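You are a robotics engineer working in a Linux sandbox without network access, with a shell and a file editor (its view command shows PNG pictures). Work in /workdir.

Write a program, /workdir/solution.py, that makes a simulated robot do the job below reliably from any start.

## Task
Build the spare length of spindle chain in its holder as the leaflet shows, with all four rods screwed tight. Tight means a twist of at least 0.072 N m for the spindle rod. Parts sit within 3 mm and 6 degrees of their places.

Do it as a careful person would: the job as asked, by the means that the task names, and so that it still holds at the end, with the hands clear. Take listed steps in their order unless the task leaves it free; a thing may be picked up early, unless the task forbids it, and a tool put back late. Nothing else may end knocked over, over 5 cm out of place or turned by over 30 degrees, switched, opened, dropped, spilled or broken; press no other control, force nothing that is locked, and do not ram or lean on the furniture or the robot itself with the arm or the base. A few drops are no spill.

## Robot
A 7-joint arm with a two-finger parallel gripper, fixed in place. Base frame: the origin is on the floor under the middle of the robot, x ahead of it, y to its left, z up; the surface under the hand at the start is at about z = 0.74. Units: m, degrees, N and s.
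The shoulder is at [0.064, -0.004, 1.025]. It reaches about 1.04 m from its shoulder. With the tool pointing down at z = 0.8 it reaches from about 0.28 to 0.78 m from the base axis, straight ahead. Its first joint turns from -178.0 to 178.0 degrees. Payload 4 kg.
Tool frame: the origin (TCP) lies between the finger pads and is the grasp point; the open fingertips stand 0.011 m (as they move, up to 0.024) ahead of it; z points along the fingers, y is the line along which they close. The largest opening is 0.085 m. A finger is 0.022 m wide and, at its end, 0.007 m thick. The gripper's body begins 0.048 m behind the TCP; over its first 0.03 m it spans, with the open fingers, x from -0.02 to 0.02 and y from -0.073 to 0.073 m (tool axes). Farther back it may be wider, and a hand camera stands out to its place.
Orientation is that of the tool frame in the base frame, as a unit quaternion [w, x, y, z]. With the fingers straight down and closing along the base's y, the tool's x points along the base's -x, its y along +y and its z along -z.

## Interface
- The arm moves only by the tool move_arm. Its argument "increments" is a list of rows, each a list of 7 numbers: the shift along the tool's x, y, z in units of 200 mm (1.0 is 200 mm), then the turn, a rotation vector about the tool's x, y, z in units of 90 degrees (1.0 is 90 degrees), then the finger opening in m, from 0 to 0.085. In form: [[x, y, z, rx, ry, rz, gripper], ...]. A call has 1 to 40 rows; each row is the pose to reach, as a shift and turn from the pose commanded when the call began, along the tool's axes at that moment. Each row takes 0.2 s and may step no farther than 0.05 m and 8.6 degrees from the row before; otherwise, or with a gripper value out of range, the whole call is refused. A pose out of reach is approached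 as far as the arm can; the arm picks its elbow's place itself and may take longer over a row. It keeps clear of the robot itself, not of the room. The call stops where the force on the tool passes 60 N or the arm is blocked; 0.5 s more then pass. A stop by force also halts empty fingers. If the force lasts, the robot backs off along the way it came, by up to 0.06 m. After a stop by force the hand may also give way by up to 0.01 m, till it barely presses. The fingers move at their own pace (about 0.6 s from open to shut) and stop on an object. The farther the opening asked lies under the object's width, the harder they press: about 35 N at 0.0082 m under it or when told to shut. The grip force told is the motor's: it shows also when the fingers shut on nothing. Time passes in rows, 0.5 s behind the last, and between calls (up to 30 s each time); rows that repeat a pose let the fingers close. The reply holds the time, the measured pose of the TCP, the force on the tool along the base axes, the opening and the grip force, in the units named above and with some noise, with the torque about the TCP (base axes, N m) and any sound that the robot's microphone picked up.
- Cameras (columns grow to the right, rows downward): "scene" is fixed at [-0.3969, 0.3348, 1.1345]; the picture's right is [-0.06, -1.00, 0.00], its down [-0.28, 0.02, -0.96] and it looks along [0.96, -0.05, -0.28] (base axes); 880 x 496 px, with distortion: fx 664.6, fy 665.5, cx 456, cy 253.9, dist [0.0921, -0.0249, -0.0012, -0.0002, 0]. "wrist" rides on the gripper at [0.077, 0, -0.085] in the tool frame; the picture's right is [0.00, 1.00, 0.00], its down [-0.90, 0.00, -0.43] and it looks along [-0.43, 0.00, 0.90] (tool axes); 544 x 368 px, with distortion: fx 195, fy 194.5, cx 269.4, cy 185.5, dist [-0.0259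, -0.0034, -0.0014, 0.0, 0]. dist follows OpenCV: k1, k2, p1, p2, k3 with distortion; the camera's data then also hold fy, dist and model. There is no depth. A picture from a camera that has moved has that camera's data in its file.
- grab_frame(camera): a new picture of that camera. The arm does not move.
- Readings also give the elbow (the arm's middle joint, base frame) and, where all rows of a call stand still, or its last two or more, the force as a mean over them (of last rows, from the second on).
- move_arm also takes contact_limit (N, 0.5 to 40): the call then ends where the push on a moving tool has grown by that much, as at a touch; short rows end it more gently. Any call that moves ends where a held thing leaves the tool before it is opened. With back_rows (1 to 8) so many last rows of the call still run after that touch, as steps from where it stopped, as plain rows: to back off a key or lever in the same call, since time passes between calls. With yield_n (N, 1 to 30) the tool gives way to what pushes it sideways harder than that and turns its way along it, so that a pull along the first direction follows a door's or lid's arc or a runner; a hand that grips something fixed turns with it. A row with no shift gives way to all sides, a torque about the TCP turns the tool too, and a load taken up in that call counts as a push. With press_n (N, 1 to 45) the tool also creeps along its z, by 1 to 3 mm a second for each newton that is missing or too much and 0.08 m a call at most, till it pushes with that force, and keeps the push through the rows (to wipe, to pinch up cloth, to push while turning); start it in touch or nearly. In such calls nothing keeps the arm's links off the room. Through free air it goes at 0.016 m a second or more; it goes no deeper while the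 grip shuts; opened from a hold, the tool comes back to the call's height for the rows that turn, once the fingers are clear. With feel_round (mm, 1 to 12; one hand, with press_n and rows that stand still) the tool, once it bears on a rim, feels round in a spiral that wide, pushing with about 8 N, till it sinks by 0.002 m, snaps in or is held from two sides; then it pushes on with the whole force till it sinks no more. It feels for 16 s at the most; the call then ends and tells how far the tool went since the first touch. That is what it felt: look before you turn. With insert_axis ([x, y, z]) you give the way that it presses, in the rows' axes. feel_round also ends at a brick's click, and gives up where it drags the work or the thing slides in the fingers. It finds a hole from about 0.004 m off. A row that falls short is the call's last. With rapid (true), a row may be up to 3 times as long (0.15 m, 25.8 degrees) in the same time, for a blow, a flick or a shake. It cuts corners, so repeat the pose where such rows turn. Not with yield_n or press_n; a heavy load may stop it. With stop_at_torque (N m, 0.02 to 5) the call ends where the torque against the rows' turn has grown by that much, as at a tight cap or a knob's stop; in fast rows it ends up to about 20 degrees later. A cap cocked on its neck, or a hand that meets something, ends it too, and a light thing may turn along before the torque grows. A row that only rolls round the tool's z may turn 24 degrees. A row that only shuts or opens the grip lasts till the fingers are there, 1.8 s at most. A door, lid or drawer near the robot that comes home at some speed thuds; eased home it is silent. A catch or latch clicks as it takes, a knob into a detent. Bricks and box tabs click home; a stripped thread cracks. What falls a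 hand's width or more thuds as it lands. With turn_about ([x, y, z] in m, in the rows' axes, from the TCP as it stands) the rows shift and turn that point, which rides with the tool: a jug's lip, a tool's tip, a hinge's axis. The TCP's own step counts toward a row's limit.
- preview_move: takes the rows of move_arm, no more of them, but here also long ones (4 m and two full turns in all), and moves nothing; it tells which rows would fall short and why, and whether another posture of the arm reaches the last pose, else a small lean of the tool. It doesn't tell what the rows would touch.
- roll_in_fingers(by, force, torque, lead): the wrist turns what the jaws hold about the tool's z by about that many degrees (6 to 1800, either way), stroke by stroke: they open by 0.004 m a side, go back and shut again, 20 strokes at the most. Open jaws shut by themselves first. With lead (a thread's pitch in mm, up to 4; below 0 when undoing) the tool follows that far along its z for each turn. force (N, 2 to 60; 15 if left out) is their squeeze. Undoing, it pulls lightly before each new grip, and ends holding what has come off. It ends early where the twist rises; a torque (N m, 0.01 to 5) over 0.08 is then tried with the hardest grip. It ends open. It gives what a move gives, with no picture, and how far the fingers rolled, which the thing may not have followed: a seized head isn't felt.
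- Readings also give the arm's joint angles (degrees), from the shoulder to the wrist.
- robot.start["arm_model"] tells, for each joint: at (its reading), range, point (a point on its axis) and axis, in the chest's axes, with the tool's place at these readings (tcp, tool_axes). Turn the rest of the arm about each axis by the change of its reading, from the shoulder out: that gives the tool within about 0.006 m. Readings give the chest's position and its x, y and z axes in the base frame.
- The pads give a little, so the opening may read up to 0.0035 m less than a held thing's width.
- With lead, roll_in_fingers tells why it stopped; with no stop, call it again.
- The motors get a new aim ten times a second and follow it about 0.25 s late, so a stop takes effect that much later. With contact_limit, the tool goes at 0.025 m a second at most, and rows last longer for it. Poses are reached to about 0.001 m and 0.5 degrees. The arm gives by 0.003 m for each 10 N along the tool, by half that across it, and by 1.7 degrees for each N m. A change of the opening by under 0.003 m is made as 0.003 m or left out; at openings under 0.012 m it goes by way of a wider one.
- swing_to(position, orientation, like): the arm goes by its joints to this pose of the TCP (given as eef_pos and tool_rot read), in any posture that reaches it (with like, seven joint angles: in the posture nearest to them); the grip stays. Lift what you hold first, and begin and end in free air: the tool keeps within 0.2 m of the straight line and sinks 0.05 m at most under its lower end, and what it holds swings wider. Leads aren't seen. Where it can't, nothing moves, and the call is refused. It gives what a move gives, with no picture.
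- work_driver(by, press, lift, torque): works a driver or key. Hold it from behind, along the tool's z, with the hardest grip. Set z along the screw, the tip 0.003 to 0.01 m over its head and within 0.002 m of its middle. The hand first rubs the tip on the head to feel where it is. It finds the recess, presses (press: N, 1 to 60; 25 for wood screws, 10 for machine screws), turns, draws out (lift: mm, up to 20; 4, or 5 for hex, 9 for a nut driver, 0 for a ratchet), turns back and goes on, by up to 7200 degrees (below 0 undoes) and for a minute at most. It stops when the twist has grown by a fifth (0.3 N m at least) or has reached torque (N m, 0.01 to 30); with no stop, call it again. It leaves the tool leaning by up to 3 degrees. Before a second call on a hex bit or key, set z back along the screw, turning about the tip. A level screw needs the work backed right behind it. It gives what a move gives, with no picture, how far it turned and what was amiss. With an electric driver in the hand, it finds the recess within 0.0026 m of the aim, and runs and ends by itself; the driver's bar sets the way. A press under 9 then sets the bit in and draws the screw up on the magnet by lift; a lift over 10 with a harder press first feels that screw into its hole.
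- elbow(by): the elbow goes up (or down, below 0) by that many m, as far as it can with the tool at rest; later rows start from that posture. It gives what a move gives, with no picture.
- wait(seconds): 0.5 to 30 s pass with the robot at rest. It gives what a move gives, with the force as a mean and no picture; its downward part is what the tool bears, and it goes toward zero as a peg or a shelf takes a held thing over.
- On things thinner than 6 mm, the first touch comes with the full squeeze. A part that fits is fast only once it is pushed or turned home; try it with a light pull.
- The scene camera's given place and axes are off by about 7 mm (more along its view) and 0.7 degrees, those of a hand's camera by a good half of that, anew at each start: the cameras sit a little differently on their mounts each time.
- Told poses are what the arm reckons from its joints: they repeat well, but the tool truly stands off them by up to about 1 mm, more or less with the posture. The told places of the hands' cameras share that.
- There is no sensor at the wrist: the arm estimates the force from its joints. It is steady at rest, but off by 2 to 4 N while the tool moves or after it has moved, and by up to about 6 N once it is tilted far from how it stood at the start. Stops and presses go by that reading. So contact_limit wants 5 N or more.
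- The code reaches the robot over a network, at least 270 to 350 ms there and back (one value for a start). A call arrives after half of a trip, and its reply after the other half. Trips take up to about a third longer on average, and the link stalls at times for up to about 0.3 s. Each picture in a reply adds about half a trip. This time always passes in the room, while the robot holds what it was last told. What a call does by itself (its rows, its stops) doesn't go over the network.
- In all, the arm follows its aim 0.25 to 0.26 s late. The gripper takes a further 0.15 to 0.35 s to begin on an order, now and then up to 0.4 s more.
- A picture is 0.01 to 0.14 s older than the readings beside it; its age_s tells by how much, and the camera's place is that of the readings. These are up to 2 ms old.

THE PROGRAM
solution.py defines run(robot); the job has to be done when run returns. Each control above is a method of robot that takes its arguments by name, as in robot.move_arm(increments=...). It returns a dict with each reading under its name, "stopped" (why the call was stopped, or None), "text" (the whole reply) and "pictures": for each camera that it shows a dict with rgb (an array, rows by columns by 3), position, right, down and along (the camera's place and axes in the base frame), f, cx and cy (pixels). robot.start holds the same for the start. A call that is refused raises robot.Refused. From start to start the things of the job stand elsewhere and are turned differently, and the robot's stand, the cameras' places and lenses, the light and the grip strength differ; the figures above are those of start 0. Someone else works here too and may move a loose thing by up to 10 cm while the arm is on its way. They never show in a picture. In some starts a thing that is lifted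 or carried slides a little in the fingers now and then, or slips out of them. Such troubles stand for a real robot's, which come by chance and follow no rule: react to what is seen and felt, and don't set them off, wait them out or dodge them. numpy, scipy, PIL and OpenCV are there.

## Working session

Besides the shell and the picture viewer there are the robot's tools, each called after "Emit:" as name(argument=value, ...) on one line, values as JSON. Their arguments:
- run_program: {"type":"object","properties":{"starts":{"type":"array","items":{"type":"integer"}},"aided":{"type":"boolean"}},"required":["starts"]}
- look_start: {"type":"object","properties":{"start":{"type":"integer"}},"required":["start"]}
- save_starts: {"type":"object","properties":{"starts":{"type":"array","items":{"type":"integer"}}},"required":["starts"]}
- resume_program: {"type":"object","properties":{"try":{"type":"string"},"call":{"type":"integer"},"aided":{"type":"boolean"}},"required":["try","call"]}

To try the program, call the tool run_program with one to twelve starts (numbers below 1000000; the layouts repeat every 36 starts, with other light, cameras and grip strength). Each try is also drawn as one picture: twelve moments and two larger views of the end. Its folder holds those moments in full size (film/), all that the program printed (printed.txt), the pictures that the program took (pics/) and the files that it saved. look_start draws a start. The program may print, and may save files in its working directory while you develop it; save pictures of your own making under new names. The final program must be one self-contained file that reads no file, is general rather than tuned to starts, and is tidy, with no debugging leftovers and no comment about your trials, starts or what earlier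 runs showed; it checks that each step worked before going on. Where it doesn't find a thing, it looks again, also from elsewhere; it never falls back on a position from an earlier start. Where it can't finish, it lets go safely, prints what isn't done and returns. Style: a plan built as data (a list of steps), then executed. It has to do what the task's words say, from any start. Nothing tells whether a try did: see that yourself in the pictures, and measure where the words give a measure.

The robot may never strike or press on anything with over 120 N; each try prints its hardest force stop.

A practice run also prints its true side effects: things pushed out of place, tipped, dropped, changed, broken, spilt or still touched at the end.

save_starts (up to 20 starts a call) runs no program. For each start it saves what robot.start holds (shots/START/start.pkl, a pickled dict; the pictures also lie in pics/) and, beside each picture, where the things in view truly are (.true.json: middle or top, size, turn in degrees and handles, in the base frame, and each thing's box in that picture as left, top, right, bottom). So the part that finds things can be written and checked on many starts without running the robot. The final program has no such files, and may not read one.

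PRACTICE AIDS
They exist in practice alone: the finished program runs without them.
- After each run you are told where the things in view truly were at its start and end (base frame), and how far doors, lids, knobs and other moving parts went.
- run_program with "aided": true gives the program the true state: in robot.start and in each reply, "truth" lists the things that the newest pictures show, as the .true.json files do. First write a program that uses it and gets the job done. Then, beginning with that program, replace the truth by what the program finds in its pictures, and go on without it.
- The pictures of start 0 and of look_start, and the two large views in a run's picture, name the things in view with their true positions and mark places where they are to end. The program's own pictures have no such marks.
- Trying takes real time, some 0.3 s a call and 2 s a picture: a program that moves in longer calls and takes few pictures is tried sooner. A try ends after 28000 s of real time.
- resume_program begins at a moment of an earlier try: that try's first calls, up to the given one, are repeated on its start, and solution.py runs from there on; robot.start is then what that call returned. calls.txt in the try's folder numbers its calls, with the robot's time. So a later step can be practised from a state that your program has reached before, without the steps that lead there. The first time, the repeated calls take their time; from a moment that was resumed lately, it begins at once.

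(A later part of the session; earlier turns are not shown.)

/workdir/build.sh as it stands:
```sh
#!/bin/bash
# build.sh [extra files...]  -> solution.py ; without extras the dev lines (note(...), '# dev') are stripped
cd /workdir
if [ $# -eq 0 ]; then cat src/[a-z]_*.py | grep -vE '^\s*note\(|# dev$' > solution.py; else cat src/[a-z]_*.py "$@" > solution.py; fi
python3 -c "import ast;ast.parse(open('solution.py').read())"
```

```bash
cd /workdir; cat src/e_bench.py src/f_grasp.py src/g_eyes.py src/h_hands.py
```

```text
# ---------------------------------------------------------------- keeping clear of things

AMPLE = 12 * MM


def box_gap(points, boxes):
    """The least distance between points and boxes; below 0 where a point lies inside one."""
    if not len(points):
        return np.inf
    excess = np.maximum(boxes[:, 0] - points[:, None], points[:, None] - boxes[:, 1])
    return (length(np.maximum(excess, 0)) + np.minimum(excess.max(-1), 0)).min()


class Bench:
    """What stands on the bench: the holder, the loose and the built parts, and all else."""

    def __init__(self, holder):
        self.holder = holder
        self.surface = holder.raised(-HOLDER_TOP)
        self.loose, self.built, self.upset = [], [], set()
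        self.mat = self.scenery = np.zeros((0, 3))

    def take_stock(self, views, wanted):
        self.loose = find_parts(Chart(views, self.surface, 0.5, 0.32, 1.25 * MM), self.holder, wanted, self.upset)
        self.mat, self.scenery = self.carve(Chart(views, self.surface, 0.6, 0.45, 4 * MM))

    def carve(self, chart):
        """Points of open mat, and points on what is neither mat nor a known thing nor seen through.

        Narrow patches are taken for low things such as the rack, wide ones for steep slopes
        such as the leaflet; what lies under the plates is no higher than they are.
        """
        def see_through(height):
            return np.any([(weight > 0.003) & (values[..., 0] < 0.3) for weight, values in chart.looks(height)], 0)

        mat = cv2.morphologyEx(see_through(0).astype(np.uint8), cv2.MORPH_OPEN, np.ones((2, 2), np.uint8))
        solid = cv2.fillConvexPoly(np.zeros_like(mat), cv2.convexHull(cv2.findNonZero(mat)), 1) > mat
        solid &= (abs(self.holder.into(chart.points)[..., :2]) > HOLDER_HALF + 7 * MM).any(-1)
        ceiling = np.maximum(0.035, 2.5 * chart.cell * cv2.distanceTransform(solid.astype(np.uint8), cv2.DIST_L2, 3))
        for thing in self.loose:
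            gap = footprint_gap(chart.points, thing.cloud)
            if thing.kind == 'outer plate' and self.perched(thing):
                ceiling[gap < 0.04] = REST_HEIGHT
            elif not self.perched(thing):
                solid &= gap > 9 * MM
        heights = np.r_[8, 13, 20, 27, 34:220:10] * MM
        levels = []
        for height in heights:
            solid = cv2.morphologyEx((solid & (ceiling >= height) & ~see_through(height)).astype(np.uint8),
                                     cv2.MORPH_OPEN, np.ones((3, 3), np.uint8)) > 0
            levels.append(solid)
        inner = binary_erosion(np.array(levels[:1] + levels))[1:]
        layer, row, column = np.nonzero(np.array(levels) & ~inner)
        open_mat = binary_erosion(mat, iterations=6)[::4, ::4]
        return chart.points[::4, ::4][open_mat], chart.points[row, column] + UP * heights[layer, None]

    def perched(self, thing):
        return thing.base.p[2] > self.surface.p[2] + 2 * MM

    def free_spots(self):
        """Spots of open mat, the roomiest near the holder first."""
        room = np.minimum(footprint_gap(self.mat, self.obstacles()), 0.07)
        return self.mat[np.argsort(0.1 * length(self.mat - self.holder.p) - room)]

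    def obstacles(self, but=None):
        face = np.mgrid[-88:89:8, -28:29:7, :1].reshape(3, -1).T * MM
        clouds = [thing.cloud for thing in self.loose + self.built if thing is not but]
        return np.vstack([self.scenery, self.holder.out(HOLDER.cloud), self.holder.out(face), *clouds])


def clearance(obstacles, tool, opening, load=None):
    """How near the hand and its load (a Thing in the tool frame) come to the obstacles."""
    points = tool.into(obstacles)
    x, y, z = points.T
    near = (abs(y) < 0.095) & (z < 0.04) & ((abs(x) < 0.035) | (z < -0.065) & (abs(x) < 0.12))
    gap = box_gap(points[near], hand_boxes(opening))
    if load:
        cloud, points = load.shape.cloud, load.pose.into(points)
        gap = min(gap, box_gap(points[length(points[:, :2]) < 0.04], np.array([[cloud.min(0), cloud.max(0)]])))
    return min(gap, AMPLE)


def route(arm, obstacles, goal, load=None):
    """Waypoints up, across and down to a goal: the lowest way that is clear, else the clearest."""
    start, opening, ways = arm.aim, max(arm.opening, arm.grip), []
    obstacles = obstacles[length((obstacles - (start.p + goal.p) / 2)[:, :2]) < length(goal.p - start.p) / 2 + 0.3]
    aside = np.cross(UP, level(goal.p - start.p))

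    def poses_along(*points):
        return [pose for a, b in zip(points, points[1:]) for pose in arm.way(a, b, 0.015)]

    def room(poses):
        return min(clearance(obstacles, pose, opening, load) for pose in poses)

    def leg_room(end, top):
        """A leg may come as near to things as its lower end already is."""
        return room(poses_along(end, top)) + AMPLE + 1 * MM - room([end])

    for rise in np.arange(0, 0.2, 0.02):
        first, last = (arm.pulled_in(end.at_height(max(start.p[2], goal.p[2]) + rise)) for end in (start, goal))
        legs, straight = min(leg_room(start, first), leg_room(goal, last)), arm.way(first, last)
        for offset in (0, 0.07, -0.07):
            points = [first, arm.pulled_in(straight[len(straight) // 2].shifted(aside * offset)), last]
            poses = poses_along(*points)
            gap = min(legs, room(poses)) - 6 * MM * (not all(map(arm.passes, poses)))
            if gap >= AMPLE:
                return points + [goal]
            ways.append((gap - 0.01 * rise, points + [goal]))
    gap, points = max(ways, key=lambda way: way[0])
    if gap < 0:
        raise Trouble('there is no clear way')
    return points


# ---------------------------------------------------------------- choosing a grasp

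@dataclass(frozen=True)
class Grip:
    """A way to hold a part, in mm of its base: the width there and where the fingertips lie."""
    width: float
    height: float
    lengthwise: bool = False
    aside: float = 0.0
    lowest: float = 1.5         # for the low corner of a leaning fingertip
    highest: float = np.inf     # for the middle of a fingertip

    def tip_height(self, tilt, floor=-np.inf):
        return max(self.height, max(self.lowest, floor) + 11 * np.sin(abs(tilt)))

    def tool(self, tilt, floor=-np.inf):
        """The tool's pose in the part's base; no fingertip goes below floor."""
        yaw = np.pi / 2 * self.lengthwise
        axes, tips = hand_axes(yaw, tilt), turn(UP * yaw) @ [self.aside, 0, self.tip_height(tilt, floor)] * MM
        return Pose(tips - axes[:, 2] * fingertip(self.width * MM), axes)


SPIGOT, SHAFT = Grip(6, 102, True), Grip(10, 93, True)
GRIPS = {
    'pin link': (Grip(41, 12.5, True, lowest=12.5),),
    'inner link': (Grip(14, 1.5), Grip(14, 1.5, aside=8), Grip(14, 1.5, aside=-8), Grip(49, 1.5, True),
                   Grip(49, 13.5, True)),
    'steel bush': (Grip(13, 6), Grip(13, 6, aside=7), Grip(13, 6, aside=-7)),
    'outer plate': (Grip(49, -5, True, lowest=-5.5, highest=1),),
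    'spindle rod': (SPIGOT,),
    'spindle collar': (Grip(20, 8), Grip(20, 14), Grip(20, 8, aside=5), Grip(20, 8, aside=-5)),
}
LYING_WIDTHS = {'pin link': 41, 'inner link': 49, 'steel bush': 13, 'spindle rod': 10, 'spindle collar': 20}
TILTS = np.array([0, 10, 18, 25, 32, -10, -20]) * DEG
STEEP_TILTS = np.array([55, -40]) * DEG
LOOK_HEIGHT = 45 * MM


@dataclass
class Grasp:
    thing: Thing
    width: float
    spin: float
    within: Pose
    opening: float
    merit: float = 0.0

    @property
    def tool(self):
        return self.thing.base.spun(self.spin) @ self.within


def hand_fits(arm, bench, tool, opening):
    """Whether the arm reaches a pose and the way down to it, with the hand's body over the mat."""
    return (arm.reaches(tool) and arm.reaches(tool.raised(LOOK_HEIGHT + 10 * MM))
            and lowest_points(tool, opening)[1] > bench.surface.p[2] + AMPLE)


def grasps(bench, thing, steep):
    """All ways to take a thing, each with a merit for its plainness.

    Steep grasps lean over the upper end of a lying part, so that a quarter turn stands it up.
    """
    floor = (bench.surface.p[2] - thing.base.p[2]) / MM + 0.5
    grips = (Grip(LYING_WIDTHS[thing.kind], 1.0, lowest=0.5),) if thing.lying else GRIPS[thing.kind]
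    for (rank, grip), tilt, spin, play in product(enumerate(grips), STEEP_TILTS if steep else TILTS,
                                                  np.arange(0, 360, 180 if thing.turns else 15) * DEG, (5, 3)):
        grasp = Grasp(thing, grip.width * MM, spin, grip.tool(tilt, floor), (grip.width + 2 * play) * MM,
                      (1.5 * (play - 5) - 3 * (rank > 0) - 0.15 * abs(tilt) / DEG * (not steep)) * MM)
        if grip.tip_height(tilt, floor) <= grip.highest and (
                not steep or thing.kind in EITHER_END_UP or grasp.tool.R[:, 2] @ thing.pose.R[:, 2] < 0):
            yield grasp


def best_grasp(arm, bench, thing, steep=False, failed=()):
    """The plainest grasp that the arm reaches with room for the open hand, or None.

    Grasps like those that failed (poses of the tool) count for less.
    """
    obstacles = bench.obstacles(but=thing)
    obstacles = obstacles[(length(obstacles - thing.base.p) < 0.3) & (obstacles[:, 2] > thing.base.p[2] + 1 * MM)]
    options, best = list(grasps(bench, thing, steep)), None
    for grasp in options:
        tool = grasp.tool
        grasp.merit -= 0.01 * abs(arm.twist(tool)) / DEG * MM + sum(
            3 * MM + 5 * MM * (length(rotvec(tool.R.T @ other.R)) < 20 * DEG)
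            for other in failed if length(other.p - tool.p) < 25 * MM)
    for grasp in sorted(options, key=lambda grasp: -grasp.merit):
        if best and grasp.merit + AMPLE <= best.merit:
            break
        if hand_fits(arm, bench, grasp.tool, grasp.opening):
            room = min(clearance(obstacles, grasp.tool.raised(rise), grasp.opening) for rise in (0, LOOK_HEIGHT))
            grasp.merit += room + 2 * min(room - 2 * MM, 0)
            if not best or grasp.merit > best.merit:
                best = grasp
    return best


# ---------------------------------------------------------------- looking about

SURVEY_HEIGHT = 0.205
SURVEYS = (
    [(along * way, across) for across, way in ((0.09, 1), (-0.11, -1)) for along in (-0.3, -0.1, 0.1, 0.3)],
    [(along * way, across) for across, way in ((-0.2, 1), (-0.03, -1), (0.13, 1)) for along in (-0.4, -0.2, 0, 0.2, 0.4)],
)
CLOSE_LOOKS = np.array([(90, 0), (45, 25), (0, 0), (-45, -12), (-90, 10)]) * DEG


class Eyes:
    """Takes the hand camera to where it can see, and takes the pictures."""

    def __init__(self, robot, arm):
        self.robot, self.arm, self.camera = robot, arm, Camera()

    def view(self, picture):
        self.camera.note_mount(self.arm.pose, picture)
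        return View(picture, self.camera, self.arm.opening)

    def look(self):
        return self.view(self.robot.grab_frame(camera='wrist')['pictures']['wrist'])

    def look_down_on(self, spot, z):
        """A view from as nearly over a spot as the arm gets with the tool at height z."""
        self.arm.rise_to(z)
        outward = (spot - self.arm.shoulder) * [1, 1, 0]
        for pull in np.arange(0, 1, 0.05):
            over = spot - pull * outward * (1 - 0.45 / length(outward))
            for tilt in np.array([20, 30, 10, 0]) * DEG:
                axes = hand_axes(self.arm.bearing(spot), tilt)
                pose = Pose(over - axes @ self.camera.mount.p, axes).at_height(z)
                if self.arm.reaches(pose):
                    self.arm.move(pose, grip=0.085)
                    return self.look()
        raise Trouble('no viewpoint is within reach')

    def find_holder(self):
        """The holder's rough pose, its y axis away from the robot, and a view from over it."""
        view = self.view(self.robot.start['pictures']['wrist'])
        height, bearing = self.arm.pose.p[2], self.arm.bearing(self.arm.pose.p)
        self.arm.straighten()
        for swing in np.array([0, -30, 30, -60, 60, -90, 90]) * DEG:
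            for guess in holder_candidates(view):
                view = self.look_down_on(guess.p, SURFACE_GUESS + SURVEY_HEIGHT)
                guess = min(holder_candidates(view) or [guess], key=lambda pose: length(pose.p - guess.p))
                holder, match = sight_holder(view, guess)
                if match > 0.85:
                    backward = holder.R[:, 1] @ (holder.p - self.arm.shoulder) < 0
                    return holder.spun(np.pi * backward), view
            view = self.look_down_on(upright(self.arm.shoulder, bearing + swing).out([0.5, 0, 0]), height)
        raise Trouble('the holder is not to be seen')

    def survey(self, holder, stations):
        return [self.look_down_on(holder.out([along, across, 0]), holder.p[2] - HOLDER_TOP + SURVEY_HEIGHT)
                for along, across in stations]

    def circle(self, holder):
        """Near views of the holder from all sides, for the calibration."""
        poses = [Pose(holder.p + UP * 0.1, hand_axes(self.arm.bearing(holder.p) + yaw, tilt))
                 for yaw, tilt in CLOSE_LOOKS]
        self.arm.move(poses[0].at_height(self.arm.aim.p[2]))
        return [self.look() for pose in poses if self.arm.reaches(pose) and self.arm.move(pose)]


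# ---------------------------------------------------------------- handling parts

LET_GO = 3 * MM


class Hands:
    """Picks parts up, carries them, stands them up and sets them down."""

    def __init__(self, arm, eyes, bench):
        self.arm, self.eyes, self.bench = arm, eyes, bench
        self.load, self.width, self.failed = None, 0.0, []

    def travel(self, goal):
        self.arm.go(*route(self.arm, self.bench.obstacles(), goal, self.load))

    def plan_grasp(self, thing, steep=False):
        return best_grasp(self.arm, self.bench, thing, steep, self.failed)

    def fetch(self, kind):
        """Take an upright part of this kind, after standing up any that has fallen over."""
        for thing in [thing for thing in self.bench.loose if thing.kind == kind and thing.lying]:
            self.stand_up(thing)
        options = [self.plan_grasp(thing) for thing in self.bench.loose if thing.kind == kind]
        self.pick(max(filter(None, options), default=None,
                      key=lambda grasp: grasp.merit - 0.02 * length(grasp.thing.pose.p - self.bench.holder.p)))

    def stand_up(self, thing):
        """Turn a lying part upright; if the hand cannot lean there, first lay it where it can."""
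        def roomy(lying):
            grasp = self.plan_grasp(lying, steep=True)
            return grasp and grasp.merit > 6 * MM

        if not roomy(thing):
            self.pick(self.plan_grasp(thing))
            thing = self.put_down(thing.rest, roomy)
        self.pick(self.plan_grasp(thing, steep=True))
        if self.load.pose.R[2, 2] > 0:
            self.load.pose = self.load.pose.nudged([0, 0, self.load.shape.cloud[:, 2].max(), np.pi, 0, 0])
        self.put_down()

    def pick(self, grasp):
        if not grasp:
            raise Trouble('no such part is to be seen within reach')
        arm, thing = self.arm, grasp.thing
        self.failed.append(grasp.tool)
        arm.grip = max(grasp.opening, 0.04)
        self.travel(grasp.tool.raised(LOOK_HEIGHT))
        before = thing.pose  # dev
        match = measure([self.eyes.look()], thing, 4)
        note('look', before.inverse() @ thing.pose, match, grasp.width / MM, round(grasp.tool.lean / DEG), round(grasp.merit / MM), round(arm.twist(grasp.tool) / DEG))
        if match < 0.4:
            raise Trouble(f'the {thing.kind} is no longer where it was')
        arm.grip = grasp.opening
        arm.settle(grasp.tool.raised(LOOK_HEIGHT - 10 * MM))
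        self.reach_down(grasp)
        arm.set_grip(0)
        note('grip', arm.opening, arm.reading['finger_force'])
        if not -4 * MM < arm.opening - grasp.width < 2 * MM:
            arm.set_grip(grasp.opening)
            raise Trouble(f'the fingers missed the {thing.kind}')
        self.failed.pop()
        self.bench.loose.remove(thing)
        base = arm.pose.inverse() @ thing.base.spun(0 if thing.lying else grasp.spin)
        self.load, self.width = Thing(thing.kind, base.shifted([0, -base.p[1], 0]) @ thing.rest), grasp.width
        if not thing.lying and thing.kind != 'spindle rod':
            self.measure_load(self.eyes.look(), (1, 0.5, 0, 0, 0, 3))
        arm.go(arm.aim.raised(LOOK_HEIGHT))

    def reach_down(self, grasp):
        """Lower the open fingers round a part; where they have to graze the mat, feel for it."""
        arm, tool, mat = self.arm, grasp.tool, self.bench.surface.p[2]
        grazes = lowest_points(tool, grasp.width)[0] < mat + 1.2 * MM
        swing = lowest_points(tool, grasp.opening)[0] - lowest_points(tool, grasp.width)[0]
        touched = arm.lower(arm.aim.at_height(tool.p[2] - grazes * (swing + 8 * MM)), step=(2 if grazes else 4) * MM)
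        note('reach', touched, tool.inverse() @ arm.pose, swing / MM)
        if touched and arm.pose.p[2] > tool.p[2] + 2 * MM:
            raise Trouble(f'the fingers met something beside the {grasp.thing.kind}')
        if grazes:
            arm.go(arm.aim.raised(swing + 0.5 * MM))

    def measure_load(self, view, spread, search=()):
        """Fit the held part; the spread is in level axes with x across the pads and z down."""
        load, tool = self.load, view.tool
        spread = np.array(spread, float) * [1, 1, 1, 1, 1, not load.shape.round]
        frame = Pose(tool.out([0, 0, fingertip(self.arm.opening) - 8 * MM]),
                     hand_axes(np.arctan2(tool.R[0, 1], -tool.R[1, 1])))
        pose, match = fit([view], load.shape, tool @ load.pose, spread, search, frame)
        note('load', frame.inverse() @ pose @ (tool @ load.pose).inverse() @ frame, match)
        if match > 0.4:
            load.pose = tool.inverse() @ pose

    def release(self, play=LET_GO):
        self.load = None
        self.arm.set_grip(self.width + 2 * play)

    def put_down(self, rest=Pose(), suits=lambda thing: True):
        """Set the held part on open mat, resting in the given way, at a place that suits."""
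        arm, load, obstacles = self.arm, self.load, self.bench.obstacles()
        opening = self.width + 10 * MM
        yaws = np.arange(0, 360, 15) * DEG
        for spot in self.bench.free_spots()[:150]:
            things = [Thing(load.kind, upright(spot, yaw) @ rest, rest) for yaw in yaws]
            for thing in sorted(things, key=lambda thing: abs(arm.twist(thing.pose @ load.pose.inverse()))):
                tool = thing.pose @ load.pose.inverse()
                if (hand_fits(arm, self.bench, tool, opening) and clearance(obstacles, tool, opening, load) >= AMPLE
                        and suits(thing)):
                    self.travel(tool.raised(25 * MM))
                    arm.lower(tool.raised(-15 * MM))
                    note('put', tool.p, tool.inverse() @ arm.pose, round(tool.lean / DEG), round(arm.twist(tool) / DEG))
                    arm.move(arm.aim.raised(1 * MM))
                    self.release(5 * MM)
                    self.bench.loose.append(thing)
                    arm.go(arm.aim.raised(LOOK_HEIGHT))
                    return thing
        raise Trouble(f'there is no room to put the {load.kind} down')
```

```bash
cd /workdir; cat src/i_job.py
```

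```text
# ---------------------------------------------------------------- the job

@dataclass(frozen=True)
class Step:
    """Put a part on the holder's axis; in mm from the middle of the holder's top face."""
    kind: str
    along: float
    level: float    # where the part's underside ends
    entry: float    # the top of the rails, pins or rod that it has to find
    play: float     # how far off it may be and still go in

    def __str__(self):
        return f'{self.kind} at {self.along:+g} mm'

    @property
    def seat(self):
        return Pose([self.along * MM, 0, self.level * MM])

    @property
    def rise(self):
        return (self.entry - self.level) * MM


PINS = (-52.5, -17.5, 17.5, 52.5)
PLAN = [
    *(Step('pin link', along, level=0, entry=8.5, play=0.6) for along in (-35, 35)),
    Step('inner link', 0, level=3, entry=31, play=1.2),
    *(Step('steel bush', along, level=3, entry=31, play=1.2) for along in (-52.5, 52.5)),
    *(Step('outer plate', along, level=20, entry=31, play=1.2) for along in (-35, 35)),
    *(Step('spindle rod', along, level=23, entry=31, play=1.2) for along in PINS),
    *(Step('spindle collar', along, level=121, entry=156, play=2.2) for along in PINS),
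]
ATTEMPTS = 8
HOVER = 14 * MM
SNUG_TWIST, TIGHT_TWIST = 0.06, 0.12    # N m; the leaflet's tight is 0.072
PROBES = np.array([(0, 0)] + [(radius * np.cos(angle), radius * np.sin(angle)) for radius, count in ((1.3, 6), (2.5, 12))
                              for angle in np.arange(count) * 2 * np.pi / count])


class Job:
    """Carries the plan out, checks each step and goes on from what it finds after any trouble."""

    def __init__(self, robot):
        self.robot, self.arm = robot, Arm(robot)
        self.eyes = Eyes(robot, self.arm)
        self.bench = self.hands = None
        self.to_do, self.placed = list(PLAN), False

    # ------------------------------------------------------------ knowing the bench

    def wanted(self):
        return Counter(step.kind for step in self.to_do)

    def get_bearings(self, attempt):
        self.eyes.camera.correction = np.zeros(9)
        holder, first = self.eyes.find_holder()
        far = self.eyes.survey(holder, SURVEYS[attempt % 2])
        near = [first] + self.eyes.circle(holder)
        holder, match = calibrate(self.eyes.camera, near, far, holder)
        if match < 0.75:
            raise Trouble('the camera could not be calibrated on the holder')
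        self.bench = Bench(holder)
        self.bench.take_stock(near + far, self.wanted())
        self.hands = Hands(self.arm, self.eyes, self.bench)

    def holder_in(self, views):
        """The holder's pose as these views have it, which cancels most of what arm and camera err."""
        load = self.hands.load
        hiders = self.bench.built + ([Thing(load.kind, views[0].tool @ load.pose)] if load else [])
        holder, match = fit(views, HOLDER, self.bench.holder, (1, 1, 0, 0, 0, 0.3), hiders=hiders)
        note('holder', self.bench.holder.inverse() @ holder, match)
        return holder if match > 0.5 else self.bench.holder

    # ------------------------------------------------------------ putting a part in

    def best_seat(self, step):
        """The held part's seat, spun so that the arm reaches it with room for the hand, or None."""
        arm, load, obstacles, options = self.arm, self.hands.load, self.bench.obstacles(), []
        for spin in np.arange(0, 360, 180 if load.turns else 45):
            seat = step.seat.spun(spin * DEG)
            tool = self.bench.holder @ seat @ load.pose.inverse()
            if arm.reaches(tool) and arm.reaches(tool.raised(step.rise + HOVER)):
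                room = clearance(obstacles, tool.raised(min(step.rise, 12 * MM)), arm.opening + 2 * LET_GO)
                options.append((min(room, 3 * MM) // MM, spin % 180 == 0, -abs(arm.twist(tool)), seat))
        return max(options, key=lambda option: option[:3])[3] if options else None

    def insert(self, step):
        hands = self.hands
        seat = self.best_seat(step)
        if not seat:
            hands.pick(hands.plan_grasp(hands.put_down()))
            raise Trouble('the arm did not reach the seat with that grasp')
        hover = (self.bench.holder @ seat @ hands.load.pose.inverse()).raised(step.rise + HOVER)
        if step.kind == 'spindle rod':
            self.catch_thread(step, seat, hover)
        else:
            hands.travel(hover)
            view = self.eyes.look()
            hands.measure_load(view, (1, 0.4, 0.3, 0.5, 1, 2), ((0, 2, 0.5),))
            target = self.holder_in([view]) @ seat
            (self.lay_in_pocket if step.kind == 'pin link' else self.slip_on)(step, target)
        self.placed = True
        hands.release()

    def lay_in_pocket(self, step, target):
        """Land between the rails, if need be on the middle block, and slide off that into the pocket."""
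        goal, outward = target @ self.hands.load.pose.inverse(), level(target.p - self.bench.holder.p)
        self.probe(goal.raised(step.rise).shifted(-0.7 * MM * outward), step.rise + 5 * MM, step.rise - 3.3 * MM, step.play)
        self.arm.move(goal.shifted((outward - UP) * MM), goal.raised(-1 * MM), step=0.5 * MM)
        note('slid', goal.inverse() @ self.arm.pose, self.arm.reading['ft_force'])

    def slip_on(self, step, target):
        """Lower the part on its pins as far as the fingers have room; from there it slides home."""
        arm, goal, obstacles = self.arm, target @ self.hands.load.pose.inverse(), self.bench.obstacles()
        depth = next(depth for depth in np.arange(step.rise - 0.5 * MM, 0, -0.5 * MM)
                     if depth <= max(5 * MM, step.rise - 15 * MM)
                     or clearance(obstacles, goal.raised(step.rise - depth), arm.opening + 2 * LET_GO) > 1 * MM)
        self.probe(goal.raised(step.rise), depth, min(depth - 1.5 * MM, 6 * MM), step.play)

    def catch_thread(self, step, seat, hover):
        """Touch the pin's tip beside the rod's bore; a rod that has caught the thread sits lower."""
        arm, hands, load = self.arm, self.hands, self.hands.load
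        back = -level(hover.R[:, 0])
        hands.travel(hover.shifted(back * 14 * MM))
        view = self.eyes.look()
        hands.measure_load(view, (0.3, 0.3, 0, 0.5, 3, 0), ((4, 6, 0.4),))
        tip = (self.holder_in([view]) @ seat).raised(step.rise)
        beside = (tip @ load.pose.inverse()).shifted(back * 4.5 * MM)
        arm.settle(beside.raised(8 * MM))
        if not arm.lower(arm.aim.at_height(beside.p[2] - 8 * MM)) or arm.pose.p[2] < beside.p[2] - 5 * MM:
            raise Trouble('the rod missed its pin')
        note('tip', beside.inverse() @ arm.pose)
        load.pose = arm.pose.inverse() @ (arm.pose @ load.pose).at_height(tip.p[2])
        view = self.eyes.look()
        hands.measure_load(view, (0.3, 0.3, 0, 0.5, 2, 0), ((4, 2, 0.25),))
        arm.go(arm.aim.raised(4 * MM))
        entry = (self.holder_in([view]) @ seat @ load.pose.inverse()).raised(step.rise)
        self.probe(entry, 8 * MM, 1.2 * MM, step.play)

    def probe(self, entry, depth, enough, play):
        """Lower the part by depth from its entry, there and round about, until it sinks enough."""
        arm = self.arm
        for x, y in PROBES * play * MM:
            arm.settle(entry.shifted(self.bench.holder.R @ [x, y, 1.5 * MM]))
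            touched = arm.lower(arm.aim.at_height(entry.p[2] - depth))
            note('probe', x / MM, y / MM, touched, entry.inverse() @ arm.pose)
            if entry.p[2] - arm.pose.p[2] > enough:
                return
            arm.go(arm.aim.at_height(entry.p[2] + 4 * MM))
        raise Trouble(f'the {self.hands.load.kind} did not go in')

    # ------------------------------------------------------------ screwing a rod

    def take_rod(self, rod, grip):
        """Put the open fingers round an upright rod, with the last joint wound back."""
        arm = self.arm
        tool = min((rod.spun(spin) @ grip.tool(0) for spin in (0, np.pi)), key=lambda pose: abs(arm.twist(pose)))
        arm.grip = (grip.width + 8) * MM
        if length((arm.aim.p - tool.p)[:2]) > 30 * MM:
            self.hands.travel(tool.raised(LOOK_HEIGHT))
        arm.go(arm.aim.at_height(max(arm.aim.p[2], tool.p[2] + 12 * MM)), tool.raised(12 * MM))
        arm.settle(tool)

    def roll(self, calls, **options):
        """Turn the rod in with the fingers until the twist rises to the torque."""
        for _ in range(calls):
            self.arm.take(self.robot.roll_in_fingers(lead=1, **options))
            self.arm.grip, text = self.arm.opening, self.arm.reading['text']
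            note('roll', self.arm.pose.p, self.arm.reading['joint angles'][6], [l for l in text.split('\n') if 'stop' in l or 'rolled' in l])
            if 'twist at the wrist rose' in text:
                return True
            if 'hold nothing' in text:
                raise Trouble('the rod is not between the fingers')
        return False

    def screw(self, step):
        rod = self.bench.holder @ step.seat
        self.take_rod(rod.raised(5.5 * MM), SPIGOT)
        self.roll(4, by=1800, force=15, torque=SNUG_TWIST)
        self.take_rod(rod, SHAFT)
        if not self.roll(3, by=120, force=30, torque=TIGHT_TWIST):
            raise Trouble('the rod did not come tight')

    # ------------------------------------------------------------ checking and going on

    def inspect(self, step):
        """The part at the step's seat, seen from two sides, and its offset from there; or None."""
        arm, bench, views = self.arm, self.bench, []
        top = max(bench.holder.p[2] + step.entry * MM, step.level * MM + bench.holder.p[2] + SHAPES[step.kind].cloud[:, 2].max())
        over = Pose(bench.holder.out(step.seat.p), hand_axes(bench.holder.yaw + np.pi / 2)).at_height(top + 40 * MM)
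        for back in (0, 0.09):
            self.hands.travel(over.shifted(-back * bench.holder.R[:, 1]))
            arm.set_grip(0.06)
            views.append(self.eyes.look())
        holder = self.holder_in(views)
        seat, turns = holder @ step.seat, not SHAPES[step.kind].round
        pose, match = fit(views, SHAPES[step.kind], seat, (1.5, 1, 8, 0, 3 * turns, turns), ((2, step.rise / MM, 1),),
                          hiders=bench.built + [Thing('holder', holder)])
        note('confirm', seat.inverse() @ pose, match)
        return seat.inverse() @ pose if match > 0.45 else None

    def confirm(self, step):
        """Make sure that the part is home; one that is caught on the way is taken again."""
        offset = self.inspect(step)
        if not offset:
            raise Trouble(f'the {step.kind} is not to be seen in its place')
        thing = Thing(step.kind, self.bench.holder @ step.seat @ offset)
        if abs(offset.p[2]) > 2.5 * MM or offset.lean > 2.5 * DEG:
            if step.kind != 'spindle rod':
                self.bench.loose.append(thing)
                self.hands.pick(self.hands.plan_grasp(thing))
                self.placed = False
            raise Trouble(f'the {step.kind} is not home')
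        self.bench.built.append(thing)

    def recover(self, step, attempt):
        """Get clear; take a part that will not go in afresh, or look where the parts now are."""
        arm, hands, bench = self.arm, self.hands, self.bench
        arm.move(arm.aim.raised(LOOK_HEIGHT))
        arm.straighten()
        if hands.load:
            if attempt % 2 == 0:
                hands.put_down()
            return
        bench.upset.add(step.kind)
        bench.take_stock(self.eyes.survey(bench.holder, SURVEYS[1 - attempt % 2]), self.wanted())
        missing = sum(thing.kind == step.kind for thing in bench.loose) < self.wanted()[step.kind]
        note('stock', Counter(thing.kind + ' lying' * thing.lying for thing in bench.loose))
        self.placed = missing and (self.placed or bool(self.inspect(step)))

    def do(self, step, attempt):
        note('STEP', step)
        if attempt:
            self.recover(step, attempt)
        if not self.placed:
            if not self.hands.load:
                self.hands.fetch(step.kind)
            self.insert(step)
        if step.kind == 'spindle rod':
            self.screw(step)
        self.confirm(step)
        self.to_do.remove(step)
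        self.placed = False

    def get_clear(self, attempt):
        if self.hands and self.hands.load:
            self.arm.move(self.arm.aim.raised(LOOK_HEIGHT))
            self.hands.put_down()
        self.arm.move(self.arm.aim.raised(LOOK_HEIGHT))

    def persist(self, name, action, attempts=ATTEMPTS):
        """Try an action until it goes through; true if it did."""
        for attempt in range(attempts):
            try:
                action(attempt)
                return True
            except (Trouble, self.robot.Refused) as trouble:
                print(f'{name}: {trouble}')
                if isinstance(trouble, Slip):
                    self.hands.load, self.placed = None, False
        return False


def run(robot):
    job = Job(robot)
    if job.persist('finding the holder', job.get_bearings, 3):
        for step in PLAN:
            if not job.persist(step, partial(job.do, step)):
                break
    job.persist('getting clear', job.get_clear, 2)
    print('Not done: ' + ', '.join(map(str, job.to_do)) if job.to_do else 'The chain is built and its rods are tight.')
```

```bash
cd /workdir; mkdir -p backup; cp -r src backup/src_v2; ./build.sh exp/log.py; cat dev/t_way.py dev/t_grasp.py dev/load.py; ls dev/*.pkl *.pkl 2>/dev/null
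```

```text
from t_rod import *
import solution
class Fake:
    def __init__(s,start): s.start=start
def bench_of(run,wanted=None):
    r=glob.glob(f'runs/{run}')[0]
    d,cam,views,truth=load(r); c,p,R=pickle.load(open(r+'/cal.pkl','rb')); cam.correction=c
    for v,s in zip(views,d['shots']): v.n=s['n']; v.read=s['read']
    arm=Arm(Fake(d['start'])); b=Bench(Pose(p,R)); b.take_stock([v for v in views if v.tag==''],Counter(s.kind for s in PLAN))
    return arm,b,views
if __name__=='__main__':
  for run,kind,n in (('017_start18','pin link',0),('017_start16','spindle collar',357)):
    arm,b,views=bench_of(run)
    v=[v for v in views if v.tag==''][-1] if not n else [v for v in views if v.n==n][0]
    arm.reading=v.read; arm.aim=arm.pose
    if n: b.loose=[t for t in b.loose if t.kind==kind]; b.built=[Thing('spindle rod',b.holder@Pose([x*MM,0,23*MM])) for x in PINS]
    for t in b.loose:
        if t.kind==kind:
            g=best_grasp(arm,b,t); print(run,t.pose.p,g and (g.grip,round(g.tool.lean/DEG),round(g.merit/MM,1),round(arm.twist(g.tool)/DEG)))
            if g:
                arm.grip=max(g.opening,.04); goal=g.tool.raised(LOOK_HEIGHT)
                print('   start',arm.aim.p,clearance(b.obstacles(),arm.aim,max(arm.opening,arm.grip)),'goal',[(h,arm.within_span(goal.raised(h)),round(clearance(b.obstacles(),goal.raised(h),max(arm.opening,arm.grip))/MM)) for h in (0,.03,.06,.1,.15,.2)])
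                try: print('   ',[np.round(p.p,3).tolist() for p in route(arm,b.obstacles(),goal)])
                except Trouble as e: print('   ',e)
    del views
from t_find import *
B=[pickle.load(open(r+'/bench.pkl','rb')) for r in sorted(glob.glob('runs/01[12]_start*'))]
for i in range(36):
    s=pickle.load(open(f'shots/{i}/start.pkl','rb'))
    class R: start=s
    arm=Arm(R); th={}
    for c in ('scene','wrist'):
        for t in json.load(open(f'shots/{i}/pics/000_{c}.true.json'))['things']: th[(t['name'],tuple(t['centre']))]=t
    th=[t for t in th.values() if t['name'] in PARTS]
    rack,h=true_holder(th)
    if rack.p@rack.R[:,1]>0: pass
    own=glob.glob(f'runs/01[12]_start{i}/bench.pkl')
    if own: b=pickle.load(open(own[0],'rb'))
    else:
        b=Bench(h); b.loose=[Thing(t['name'],upright([*t['centre'][:2],t['foot_top_z'][0]],t['yaw']*DEG)) for t in th]
        b.scenery=rack.at_height(.74).out(Shape(Prism(0,0,31,hx=93,hy=14)).cloud)
    o=[];t0=time.time()
    for k in ('pin link','inner link','steel bush','outer plate','spindle rod','spindle collar'):
        while any(t.kind==k for t in b.loose):
            G=[best_grasp(arm,b,t) for t in b.loose if t.kind==k]
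            if None in G: o.append(k+' UNREACHABLE'); b.loose=[t for t in b.loose if t.kind!=k]; break
            g=max(G,key=lambda g:g.merit-0.01*length(g.thing.pose.p-h.p)); 
            ob=b.obstacles(but=g.thing); room=clearance(ob[ob[:,2]>g.thing.pose.p[2]+MM],g.tool,g.opening)
            tilt=round(np.arcsin(g.tool.R[2,0])/DEG)
            if room<5*MM or tilt or GRIPS[k].index(g.grip): o.append('%s:g%d t%d r%.0f'%(k.split()[1][:3] if k[0]=='s' else k[:3],GRIPS[k].index(g.grip),tilt,room/MM))
            b.loose.remove(g.thing)
            if k=='spindle rod': b.built.append(Thing(k,h@Pose([(len(b.built)-1.5)*.035,0,.023])))
    print(i,'own' if own else '','r%.2f'%length(h.p[:2]),' | '.join(o),'%.0fs'%(time.time()-t0),flush=True)
import sys,pickle,json,time,glob; sys.path.insert(0,'/workdir')
from solution import *
from view import *
from builtins import print
PARTS=('inner link','pin link','steel bush','outer plate','spindle collar','spindle rod')
def pose_of(read):
    w,x,y,z=read['tool_rot']; return Pose(read['eef_pos'],Rotation.from_quat([x,y,z,w]).as_matrix())
def load(run):
    d=pickle.load(open(f'{run}/shots.pkl','rb')); cam=Camera(); views=[]; truth={}
    for s in d['shots']:
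        cam.note_mount(pose_of(s['read']),s['pic']); v=View(s['pic'],cam,s['read']['opening']); v.tag=s['tag']; v.truth=s['truth']; views.append(v)
        for t in (s['truth'] or []):
            if 'centre' in t: truth[(t['name'],tuple(t['centre']))]=t
    return d,cam,views,list(truth.values())
def true_holder(truth):
    rods=[t for t in truth if t['name']=='spindle rod']; rack=upright(np.mean([t['centre'] for t in rods],0),rods[0]['yaw']*DEG)
    return rack, upright(rack.out([.215,.0703,0]),rack.yaw).at_height(.752)
dev/f7.pkl
dev/f8.pkl
```

Emit:
run_program(starts=[12], aided=true)

```text
start 12: the program ran to its end; ended at 340 s after 238 calls; force stops 0; side effects: none; picture: runs/018_start12/film.png
truly, at the start (base frame, m): inner link middle [0.442, 0.412, 0.748], turned -39.0 degrees; pin link middle [0.212, 0.368, 0.755], turned -57.0 degrees; steel bush middle [0.206, 0.468, 0.748], turned -63.0 degrees; outer plate middle [0.285, 0.542, 0.754], turned -45.0 degrees; pin link middle [0.392, 0.499, 0.755], turned -57.0 degrees; steel bush middle [0.328, 0.723, 0.748], turned 20.0 degrees; outer plate middle [0.31, 0.564, 0.754], turned -45.0 degrees; spindle collar middle [0.251, 0.488, 0.751], turned -4.0 degrees; spindle collar middle [0.68, 0.242, 0.751], turned 66.0 degrees; spindle collar middle [0.469, 0.289, 0.751], turned 69.0 degrees; spindle collar middle [0.589, 0.362, 0.751], turned -8.0 degrees; spindle rod middle [0.515, 0.341, 0.811], turned 135.0 degrees; spindle rod middle [0.549, 0.307, 0.811], turned 135.0 degrees; spindle rod middle [0.583, 0.273, 0.811], turned 135.0 degrees; spindle rod middle [0.617, 0.239, 0.811], turned 135.0 degrees; brown mailer left inner wall middle [0.671, -0.013, 0.741], turned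 to 0.0 degrees (shut 90.0, open 0.0)
truly, at the end (base frame, m): inner link middle [0.442, 0.412, 0.748], turned -39.0 degrees; pin link middle [0.272, 0.307, 0.755], turned -30.0 degrees; steel bush middle [0.206, 0.468, 0.748], turned -63.0 degrees; outer plate middle [0.285, 0.542, 0.754], turned -45.0 degrees; pin link middle [0.34, 0.417, 0.769], turned -45.0 degrees; steel bush middle [0.328, 0.723, 0.748], turned 20.0 degrees; outer plate middle [0.31, 0.564, 0.754], turned -45.0 degrees; spindle collar middle [0.251, 0.488, 0.751], turned -4.0 degrees; spindle collar middle [0.68, 0.242, 0.751], turned 66.0 degrees; spindle collar middle [0.469, 0.289, 0.751], turned 69.0 degrees; spindle collar middle [0.589, 0.362, 0.751], turned -8.0 degrees; spindle rod middle [0.515, 0.341, 0.811], turned 135.0 degrees; spindle rod middle [0.549, 0.307, 0.811], turned 135.0 degrees; spindle rod middle [0.583, 0.273, 0.811], turned 135.0 degrees; spindle rod middle [0.617, 0.239, 0.811], turned 135.0 degrees
truly, parts that move: brown mailer left inner wall turns from 90 (shut) to 0 (open) degrees: 0 at the start, 0 to 0 on the way, 0 at the end
pin link at -35 mm: the pin link is not home
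pin link at +35 mm: the pin link is not home
pin link at +35 mm: the pin link did not go in
pin link at +35 mm: the pin link is no longer where it was
^^^^^^^^^^^^^^
 File "solution.py", line 1539, in recover
   note('stock', Counter(thing.kind + ' lying' * thing.lying f
```

```bash
cd /workdir; cat runs/018_start12/log.txt | cut -c1-170 | head -90
```

```text
  ! 4 swing_to None [] [22.7, -0.5, 17.3, 90.4, 0.3, 90.0, -0.2]
 33 STEP pin link at -35 mm
   35 look [-0.2 1.3 0.0|0.0 0.0 3.3] 0.5734 41 0 12 -20
   40 reach False [-0.1 -0.3 0.2|0.1 -0.1 0.1] 1.599
   41 grip 0.0407 41.8
   42 load [0.9 0.2 0.0|-0.0 -0.0 3.1] 0.9037
   45 load [-0.4 0.0 0.1|-0.2 0.4 0.4] 0.9727
   45 holder [0.3 -0.2 0.0|0.0 0.0 -0.2] 1
   50 probe 0 0 True [-0.0 0.5 5.7|-0.2 0.0 -0.0]
   51 slid [0.1 0.5 -2.4|-0.8 -0.1 -0.0] [0.1, -2.8, 10.1]
   58 holder [0.0 -0.6 0.0|0.0 0.0 0.0] 0.9386
   58 confirm [2.1 0.7 0.6|-0.0 -3.3 0.4] 0.7076
   60 look [-0.1 -1.0 0.0|-0.0 -0.0 -1.8] 0.4855 41 3 4 -13
   62 reach False [-0.7 -0.2 0.5|0.0 -0.0 0.1] 1.312
   63 grip 0.0407 41.8
   64 load [-0.2 -0.2 0.0|-0.0 -0.0 -1.9] 0.4811
pin link at -35 mm: the pin link is not home
 65 STEP pin link at -35 mm
   68 load [-0.4 0.3 0.0|0.1 0.7 0.9] 0.9434
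   68 holder [0.3 -0.0 0.0|0.0 0.0 -0.1] 1
   73 probe 0 0 True [-0.3 0.4 6.6|-0.2 -0.1 0.1]
   74 slid [-0.7 0.5 -2.0|-0.3 -0.0 0.1] [-0.7, -3.8, 6.5]
   81 holder [0.0 -0.1 0.0|0.0 0.0 -0.0] 0.9659
   81 confirm [1.5 0.8 1.5|-0.0 -1.1 0.0] 0.737
 81 STEP pin link at +35 mm
   83 look [-0.2 1.6 0.0|0.0 0.0 2.3] 0.5605 41 0 12 -33
   85 reach False [0.0 0.2 0.2|-0.0 -0.3 0.0] 1.599
   86 grip 0.0407 42
   87 load [0.3 0.4 0.0|-0.0 0.0 -1.0] 0.5658
   90 load [0.6 -0.1 0.1|-0.2 0.4 2.7] 0.9818
   90 holder [0.5 0.2 0.0|0.0 0.0 -0.0] 1
   95 probe 0 0 True [-0.4 0.5 8.5|0.1 0.0 -0.4]
   96 slid [-0.4 -0.3 0.0|0.0 -0.2 0.0] [-3.0, -1.1, 4.4]
   103 holder [0.1 -0.3 0.0|0.0 0.0 -0.0] 0.9932
   103 confirm [-0.0 0.2 5.0|0.0 -0.7 -0.2] 0.5611
   105 look [0.5 3.1 0.0|0.0 -0.0 0.3] 0.4959 41 1 9 -3
   110 reach False [-0.3 -0.4 0.7|0.1 -0.0 0.3] 1.539
   111 grip 0.0407 41.8
   112 load [0.4 0.2 -0.0|0.0 -0.0 0.3] 0.7829
pin link at +35 mm: the pin link is not home
 113 STEP pin link at +35 mm
   116 load [-0.8 0.2 0.3|0.2 -0.6 0.6] 0.9259
   116 holder [-0.1 -0.2 0.0|0.0 0.0 -0.1] 0.9847
   121 probe 0 0 True [1.9 0.3 -3.6|0.1 0.8 -0.2]
   126 probe 0.78 0 True [-0.3 0.7 -3.5|-0.1 -0.0 -0.2]
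   132 probe 0.39 0.6755 True [0.4 0.6 -2.8|0.0 0.3 0.3]
   136 probe -0.39 0.6755 True [-0.3 -0.4 -3.1|0.1 -0.2 -0.2]
   142 probe -0.78 9.552e-17 True [-0.7 -0.8 -3.0|0.1 -0.2 -0.2]
   148 probe -0.39 -0.6755 True [-0.8 0.3 -3.0|-0.1 0.6 0.3]
   151 probe 0.39 -0.6755 True [0.1 0.5 -2.4|0.1 -0.1 -0.2]
   154 probe 1.5 0 True [0.4 1.6 -2.3|0.1 0.1 -0.2]
   160 probe 1.299 0.75 True [2.0 1.2 -1.3|-0.0 0.1 0.2]
   163 probe 0.75 1.299 True [2.1 0.5 -1.6|-0.1 -0.3 -0.3]
   169 probe 9.185e-17 1.5 True [3.4 0.8 -0.7|0.0 0.3 0.2]
   175 probe -0.75 1.299 True [2.2 -1.9 -1.2|0.0 -0.0 0.2]
   178 probe -1.299 0.75 True [2.0 -0.8 -1.3|0.0 -0.0 0.3]
   184 probe -1.5 1.837e-16 True [0.9 -1.7 -1.7|0.2 0.2 -0.3]
   190 probe -1.299 -0.75 True [-1.1 -1.3 -2.5|0.0 -0.0 -0.2]
   195 probe -0.75 -1.299 True [-1.7 -0.9 -2.6|-0.1 -0.2 0.3]
   201 probe -2.755e-16 -1.5 True [-2.0 0.8 -2.7|-0.1 0.1 -0.2]
   205 probe 0.75 -1.299 True [-0.9 0.6 -2.2|0.1 0.3 -0.3]
   211 probe 1.299 -0.75 True [0.6 2.6 -1.5|0.1 0.1 0.3]
pin link at +35 mm: the pin link did not go in
 212 STEP pin link at +35 mm
   215 put [0.27806536 0.31664252 0.77508508] [-1.1 -0.6 -3.7|-0.1 -0.2 -0.2] 1 5
   220 look [-2.1 1.1 0.0|0.0 0.0 -0.6] 0.3386 41 0 12 4
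pin link at +35 mm: the pin link is no longer where it was
 220 STEP pin link at +35 mm
^^^^^^^^^^^^^^
 File "solution.py", line 1539, in recover
   note('stock', Counter(thing.kind + ' lying' * thing.lying for thing in bench.loose))
                 ~~~~~~~^^^^^^^^^^^^^^^^^^^^^^^^^^^^^^^^^^^^^^^^^^^^^^^^^^^^^^^^^^^^^^
   self.update(iterable, **kwds)
   ~~~~~~~~~~~^^^^^^^^^^^^^^^^^^
   _count_elements(self, iterable)
   ~~~~~~~~~~~~~~~^^^^^^^^^^^^^^^^
 File "solution.py", line 1539, in <genexpr>
   note('stock', Counter(thing.kind + ' lying' * thing.lying for thing in bench.loose))
                                      ~~~~~~~~~^~~~~~~~~~~~~
TypeError: can't multiply sequence by non-int of type 'numpy.bool'
```

View /workdir/runs/018_start12/film.png

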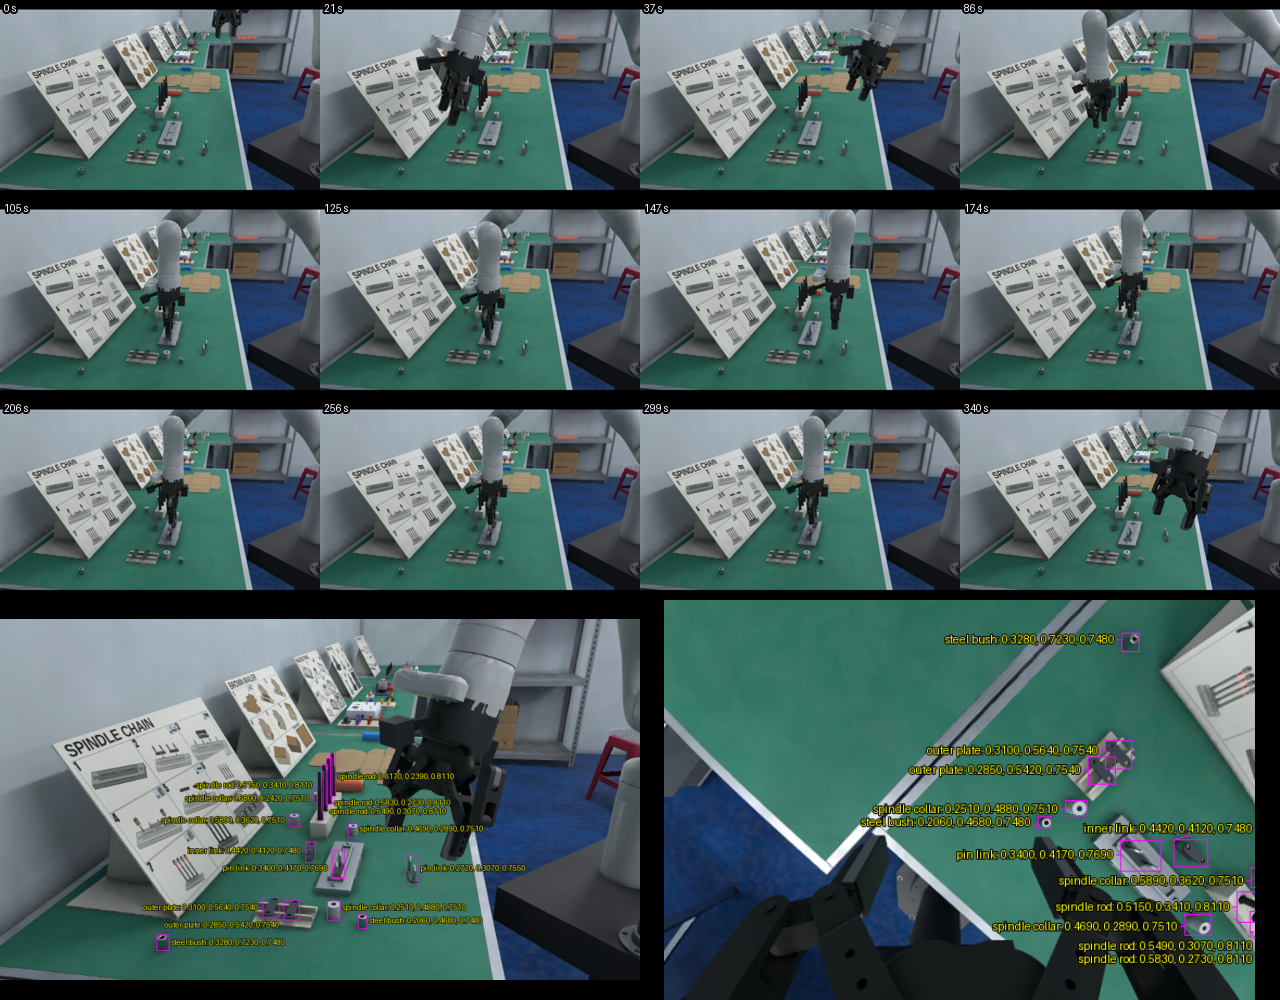

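```bash
cd /workdir; cat dev/show.py; grep -A12 "STEP pin link" runs/017_start7/log.txt | head -40 | cut -c1-150; cd dev; python3 show.py 018_start12 45 54 58 68 77 81
```

```text
"""show.py run n1 n2 ... : crops round the tool for the pictures taken at these calls"""
from load import *
run=sys.argv[1]; d=pickle.load(open(glob.glob(f'runs/{run}*')[0]+'/shots.pkl','rb'))
ims=[]
for s in d['shots']:
    if str(s['n']) in sys.argv[2:]:
        im=crop(s['pic']['rgb'],270,200,200,190,2.6); cv2.putText(im,'%d %s'%(s['n'],s['tag']),(4,16),0,.55,(255,255,0),2); ims.append(im)
        tcp=np.array(s['read']['eef_pos'])
        print(s['n'],tcp,[(t['name'],t['centre'],t['yaw'],t['tilt']) for t in s['truth'] or [] if 'centre' in t and length((t['centre']-tcp)[:2])<.025])
sheet(ims,3,'pics/a.png')
 29 STEP pin link at -35 mm
   31 look [0.7 0.1 0.0|0.0 0.0 0.6] 0.9325 Grip(width=41, height=10, lengthwise=True, aside=0.0) 0 11
   37 grip 0.0409 31.8
   37 held0 [-0.0 -0.4 -0.1|0.1 0.1 -0.4]
   38 load [-0.3 0.2 0.0|0.0 -0.0 0.5] 0.8022
   41 load [-0.4 -0.2 0.1|-0.0 0.7 0.0] 0.9608
   41 holder [0.2 -0.3 0.0|0.0 0.0 -0.2] 1
   43 probe 0 0 True [-0.2 0.2 4.9|0.2 0.2 -0.2]
   47 holder [0.2 -0.1 0.0|0.0 0.0 -0.1] 1
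   47 confirm [0.1 0.1 0.0|0.0 0.0 0.3] 0.726
 47 STEP pin link at +35 mm
   49 look [0.5 -0.1 0.0|0.0 0.0 0.1] 0.6988 Grip(width=41, height=16, lengthwise=True, aside=0.0) 0 2
   55 grip 0.0409 31.9
   55 held0 [0.0 0.2 -0.1|0.5 0.2 0.3]
   56 load [-0.2 -0.2 -0.0|0.0 -0.0 -0.7] 0.8331
   59 load [-0.3 0.0 0.0|0.1 0.5 -0.2] 0.9821
   59 holder [-0.3 0.3 0.0|0.0 0.0 -0.1] 1
   61 probe 0 0 True [-0.3 0.2 5.0|0.0 0.2 -0.3]
   65 holder [0.1 0.0 0.0|0.0 0.0 -0.1] 1
   65 confirm [-0.8 0.3 0.0|0.0 0.0 -0.3] 0.8165
 65 STEP inner link at +0 mm
   67 look [-1.1 -0.3 0.0|0.0 0.0 0.4] 0.8403 Grip(width=14, height=1.5, lengthwise=False, aside=0.0) 0 12
   71 grip 0.0137 31.9
45 [0.3394 0.4155 0.8093] [('pin link', [0.34, 0.417, 0.79], -45.0, 0)]
58 [0.2764 0.3535 0.8207] []
68 [0.3405 0.4166 0.8094] [('pin link', [0.34, 0.417, 0.791], -46.0, 0)]
81 [0.2769 0.3522 0.8223] []
```

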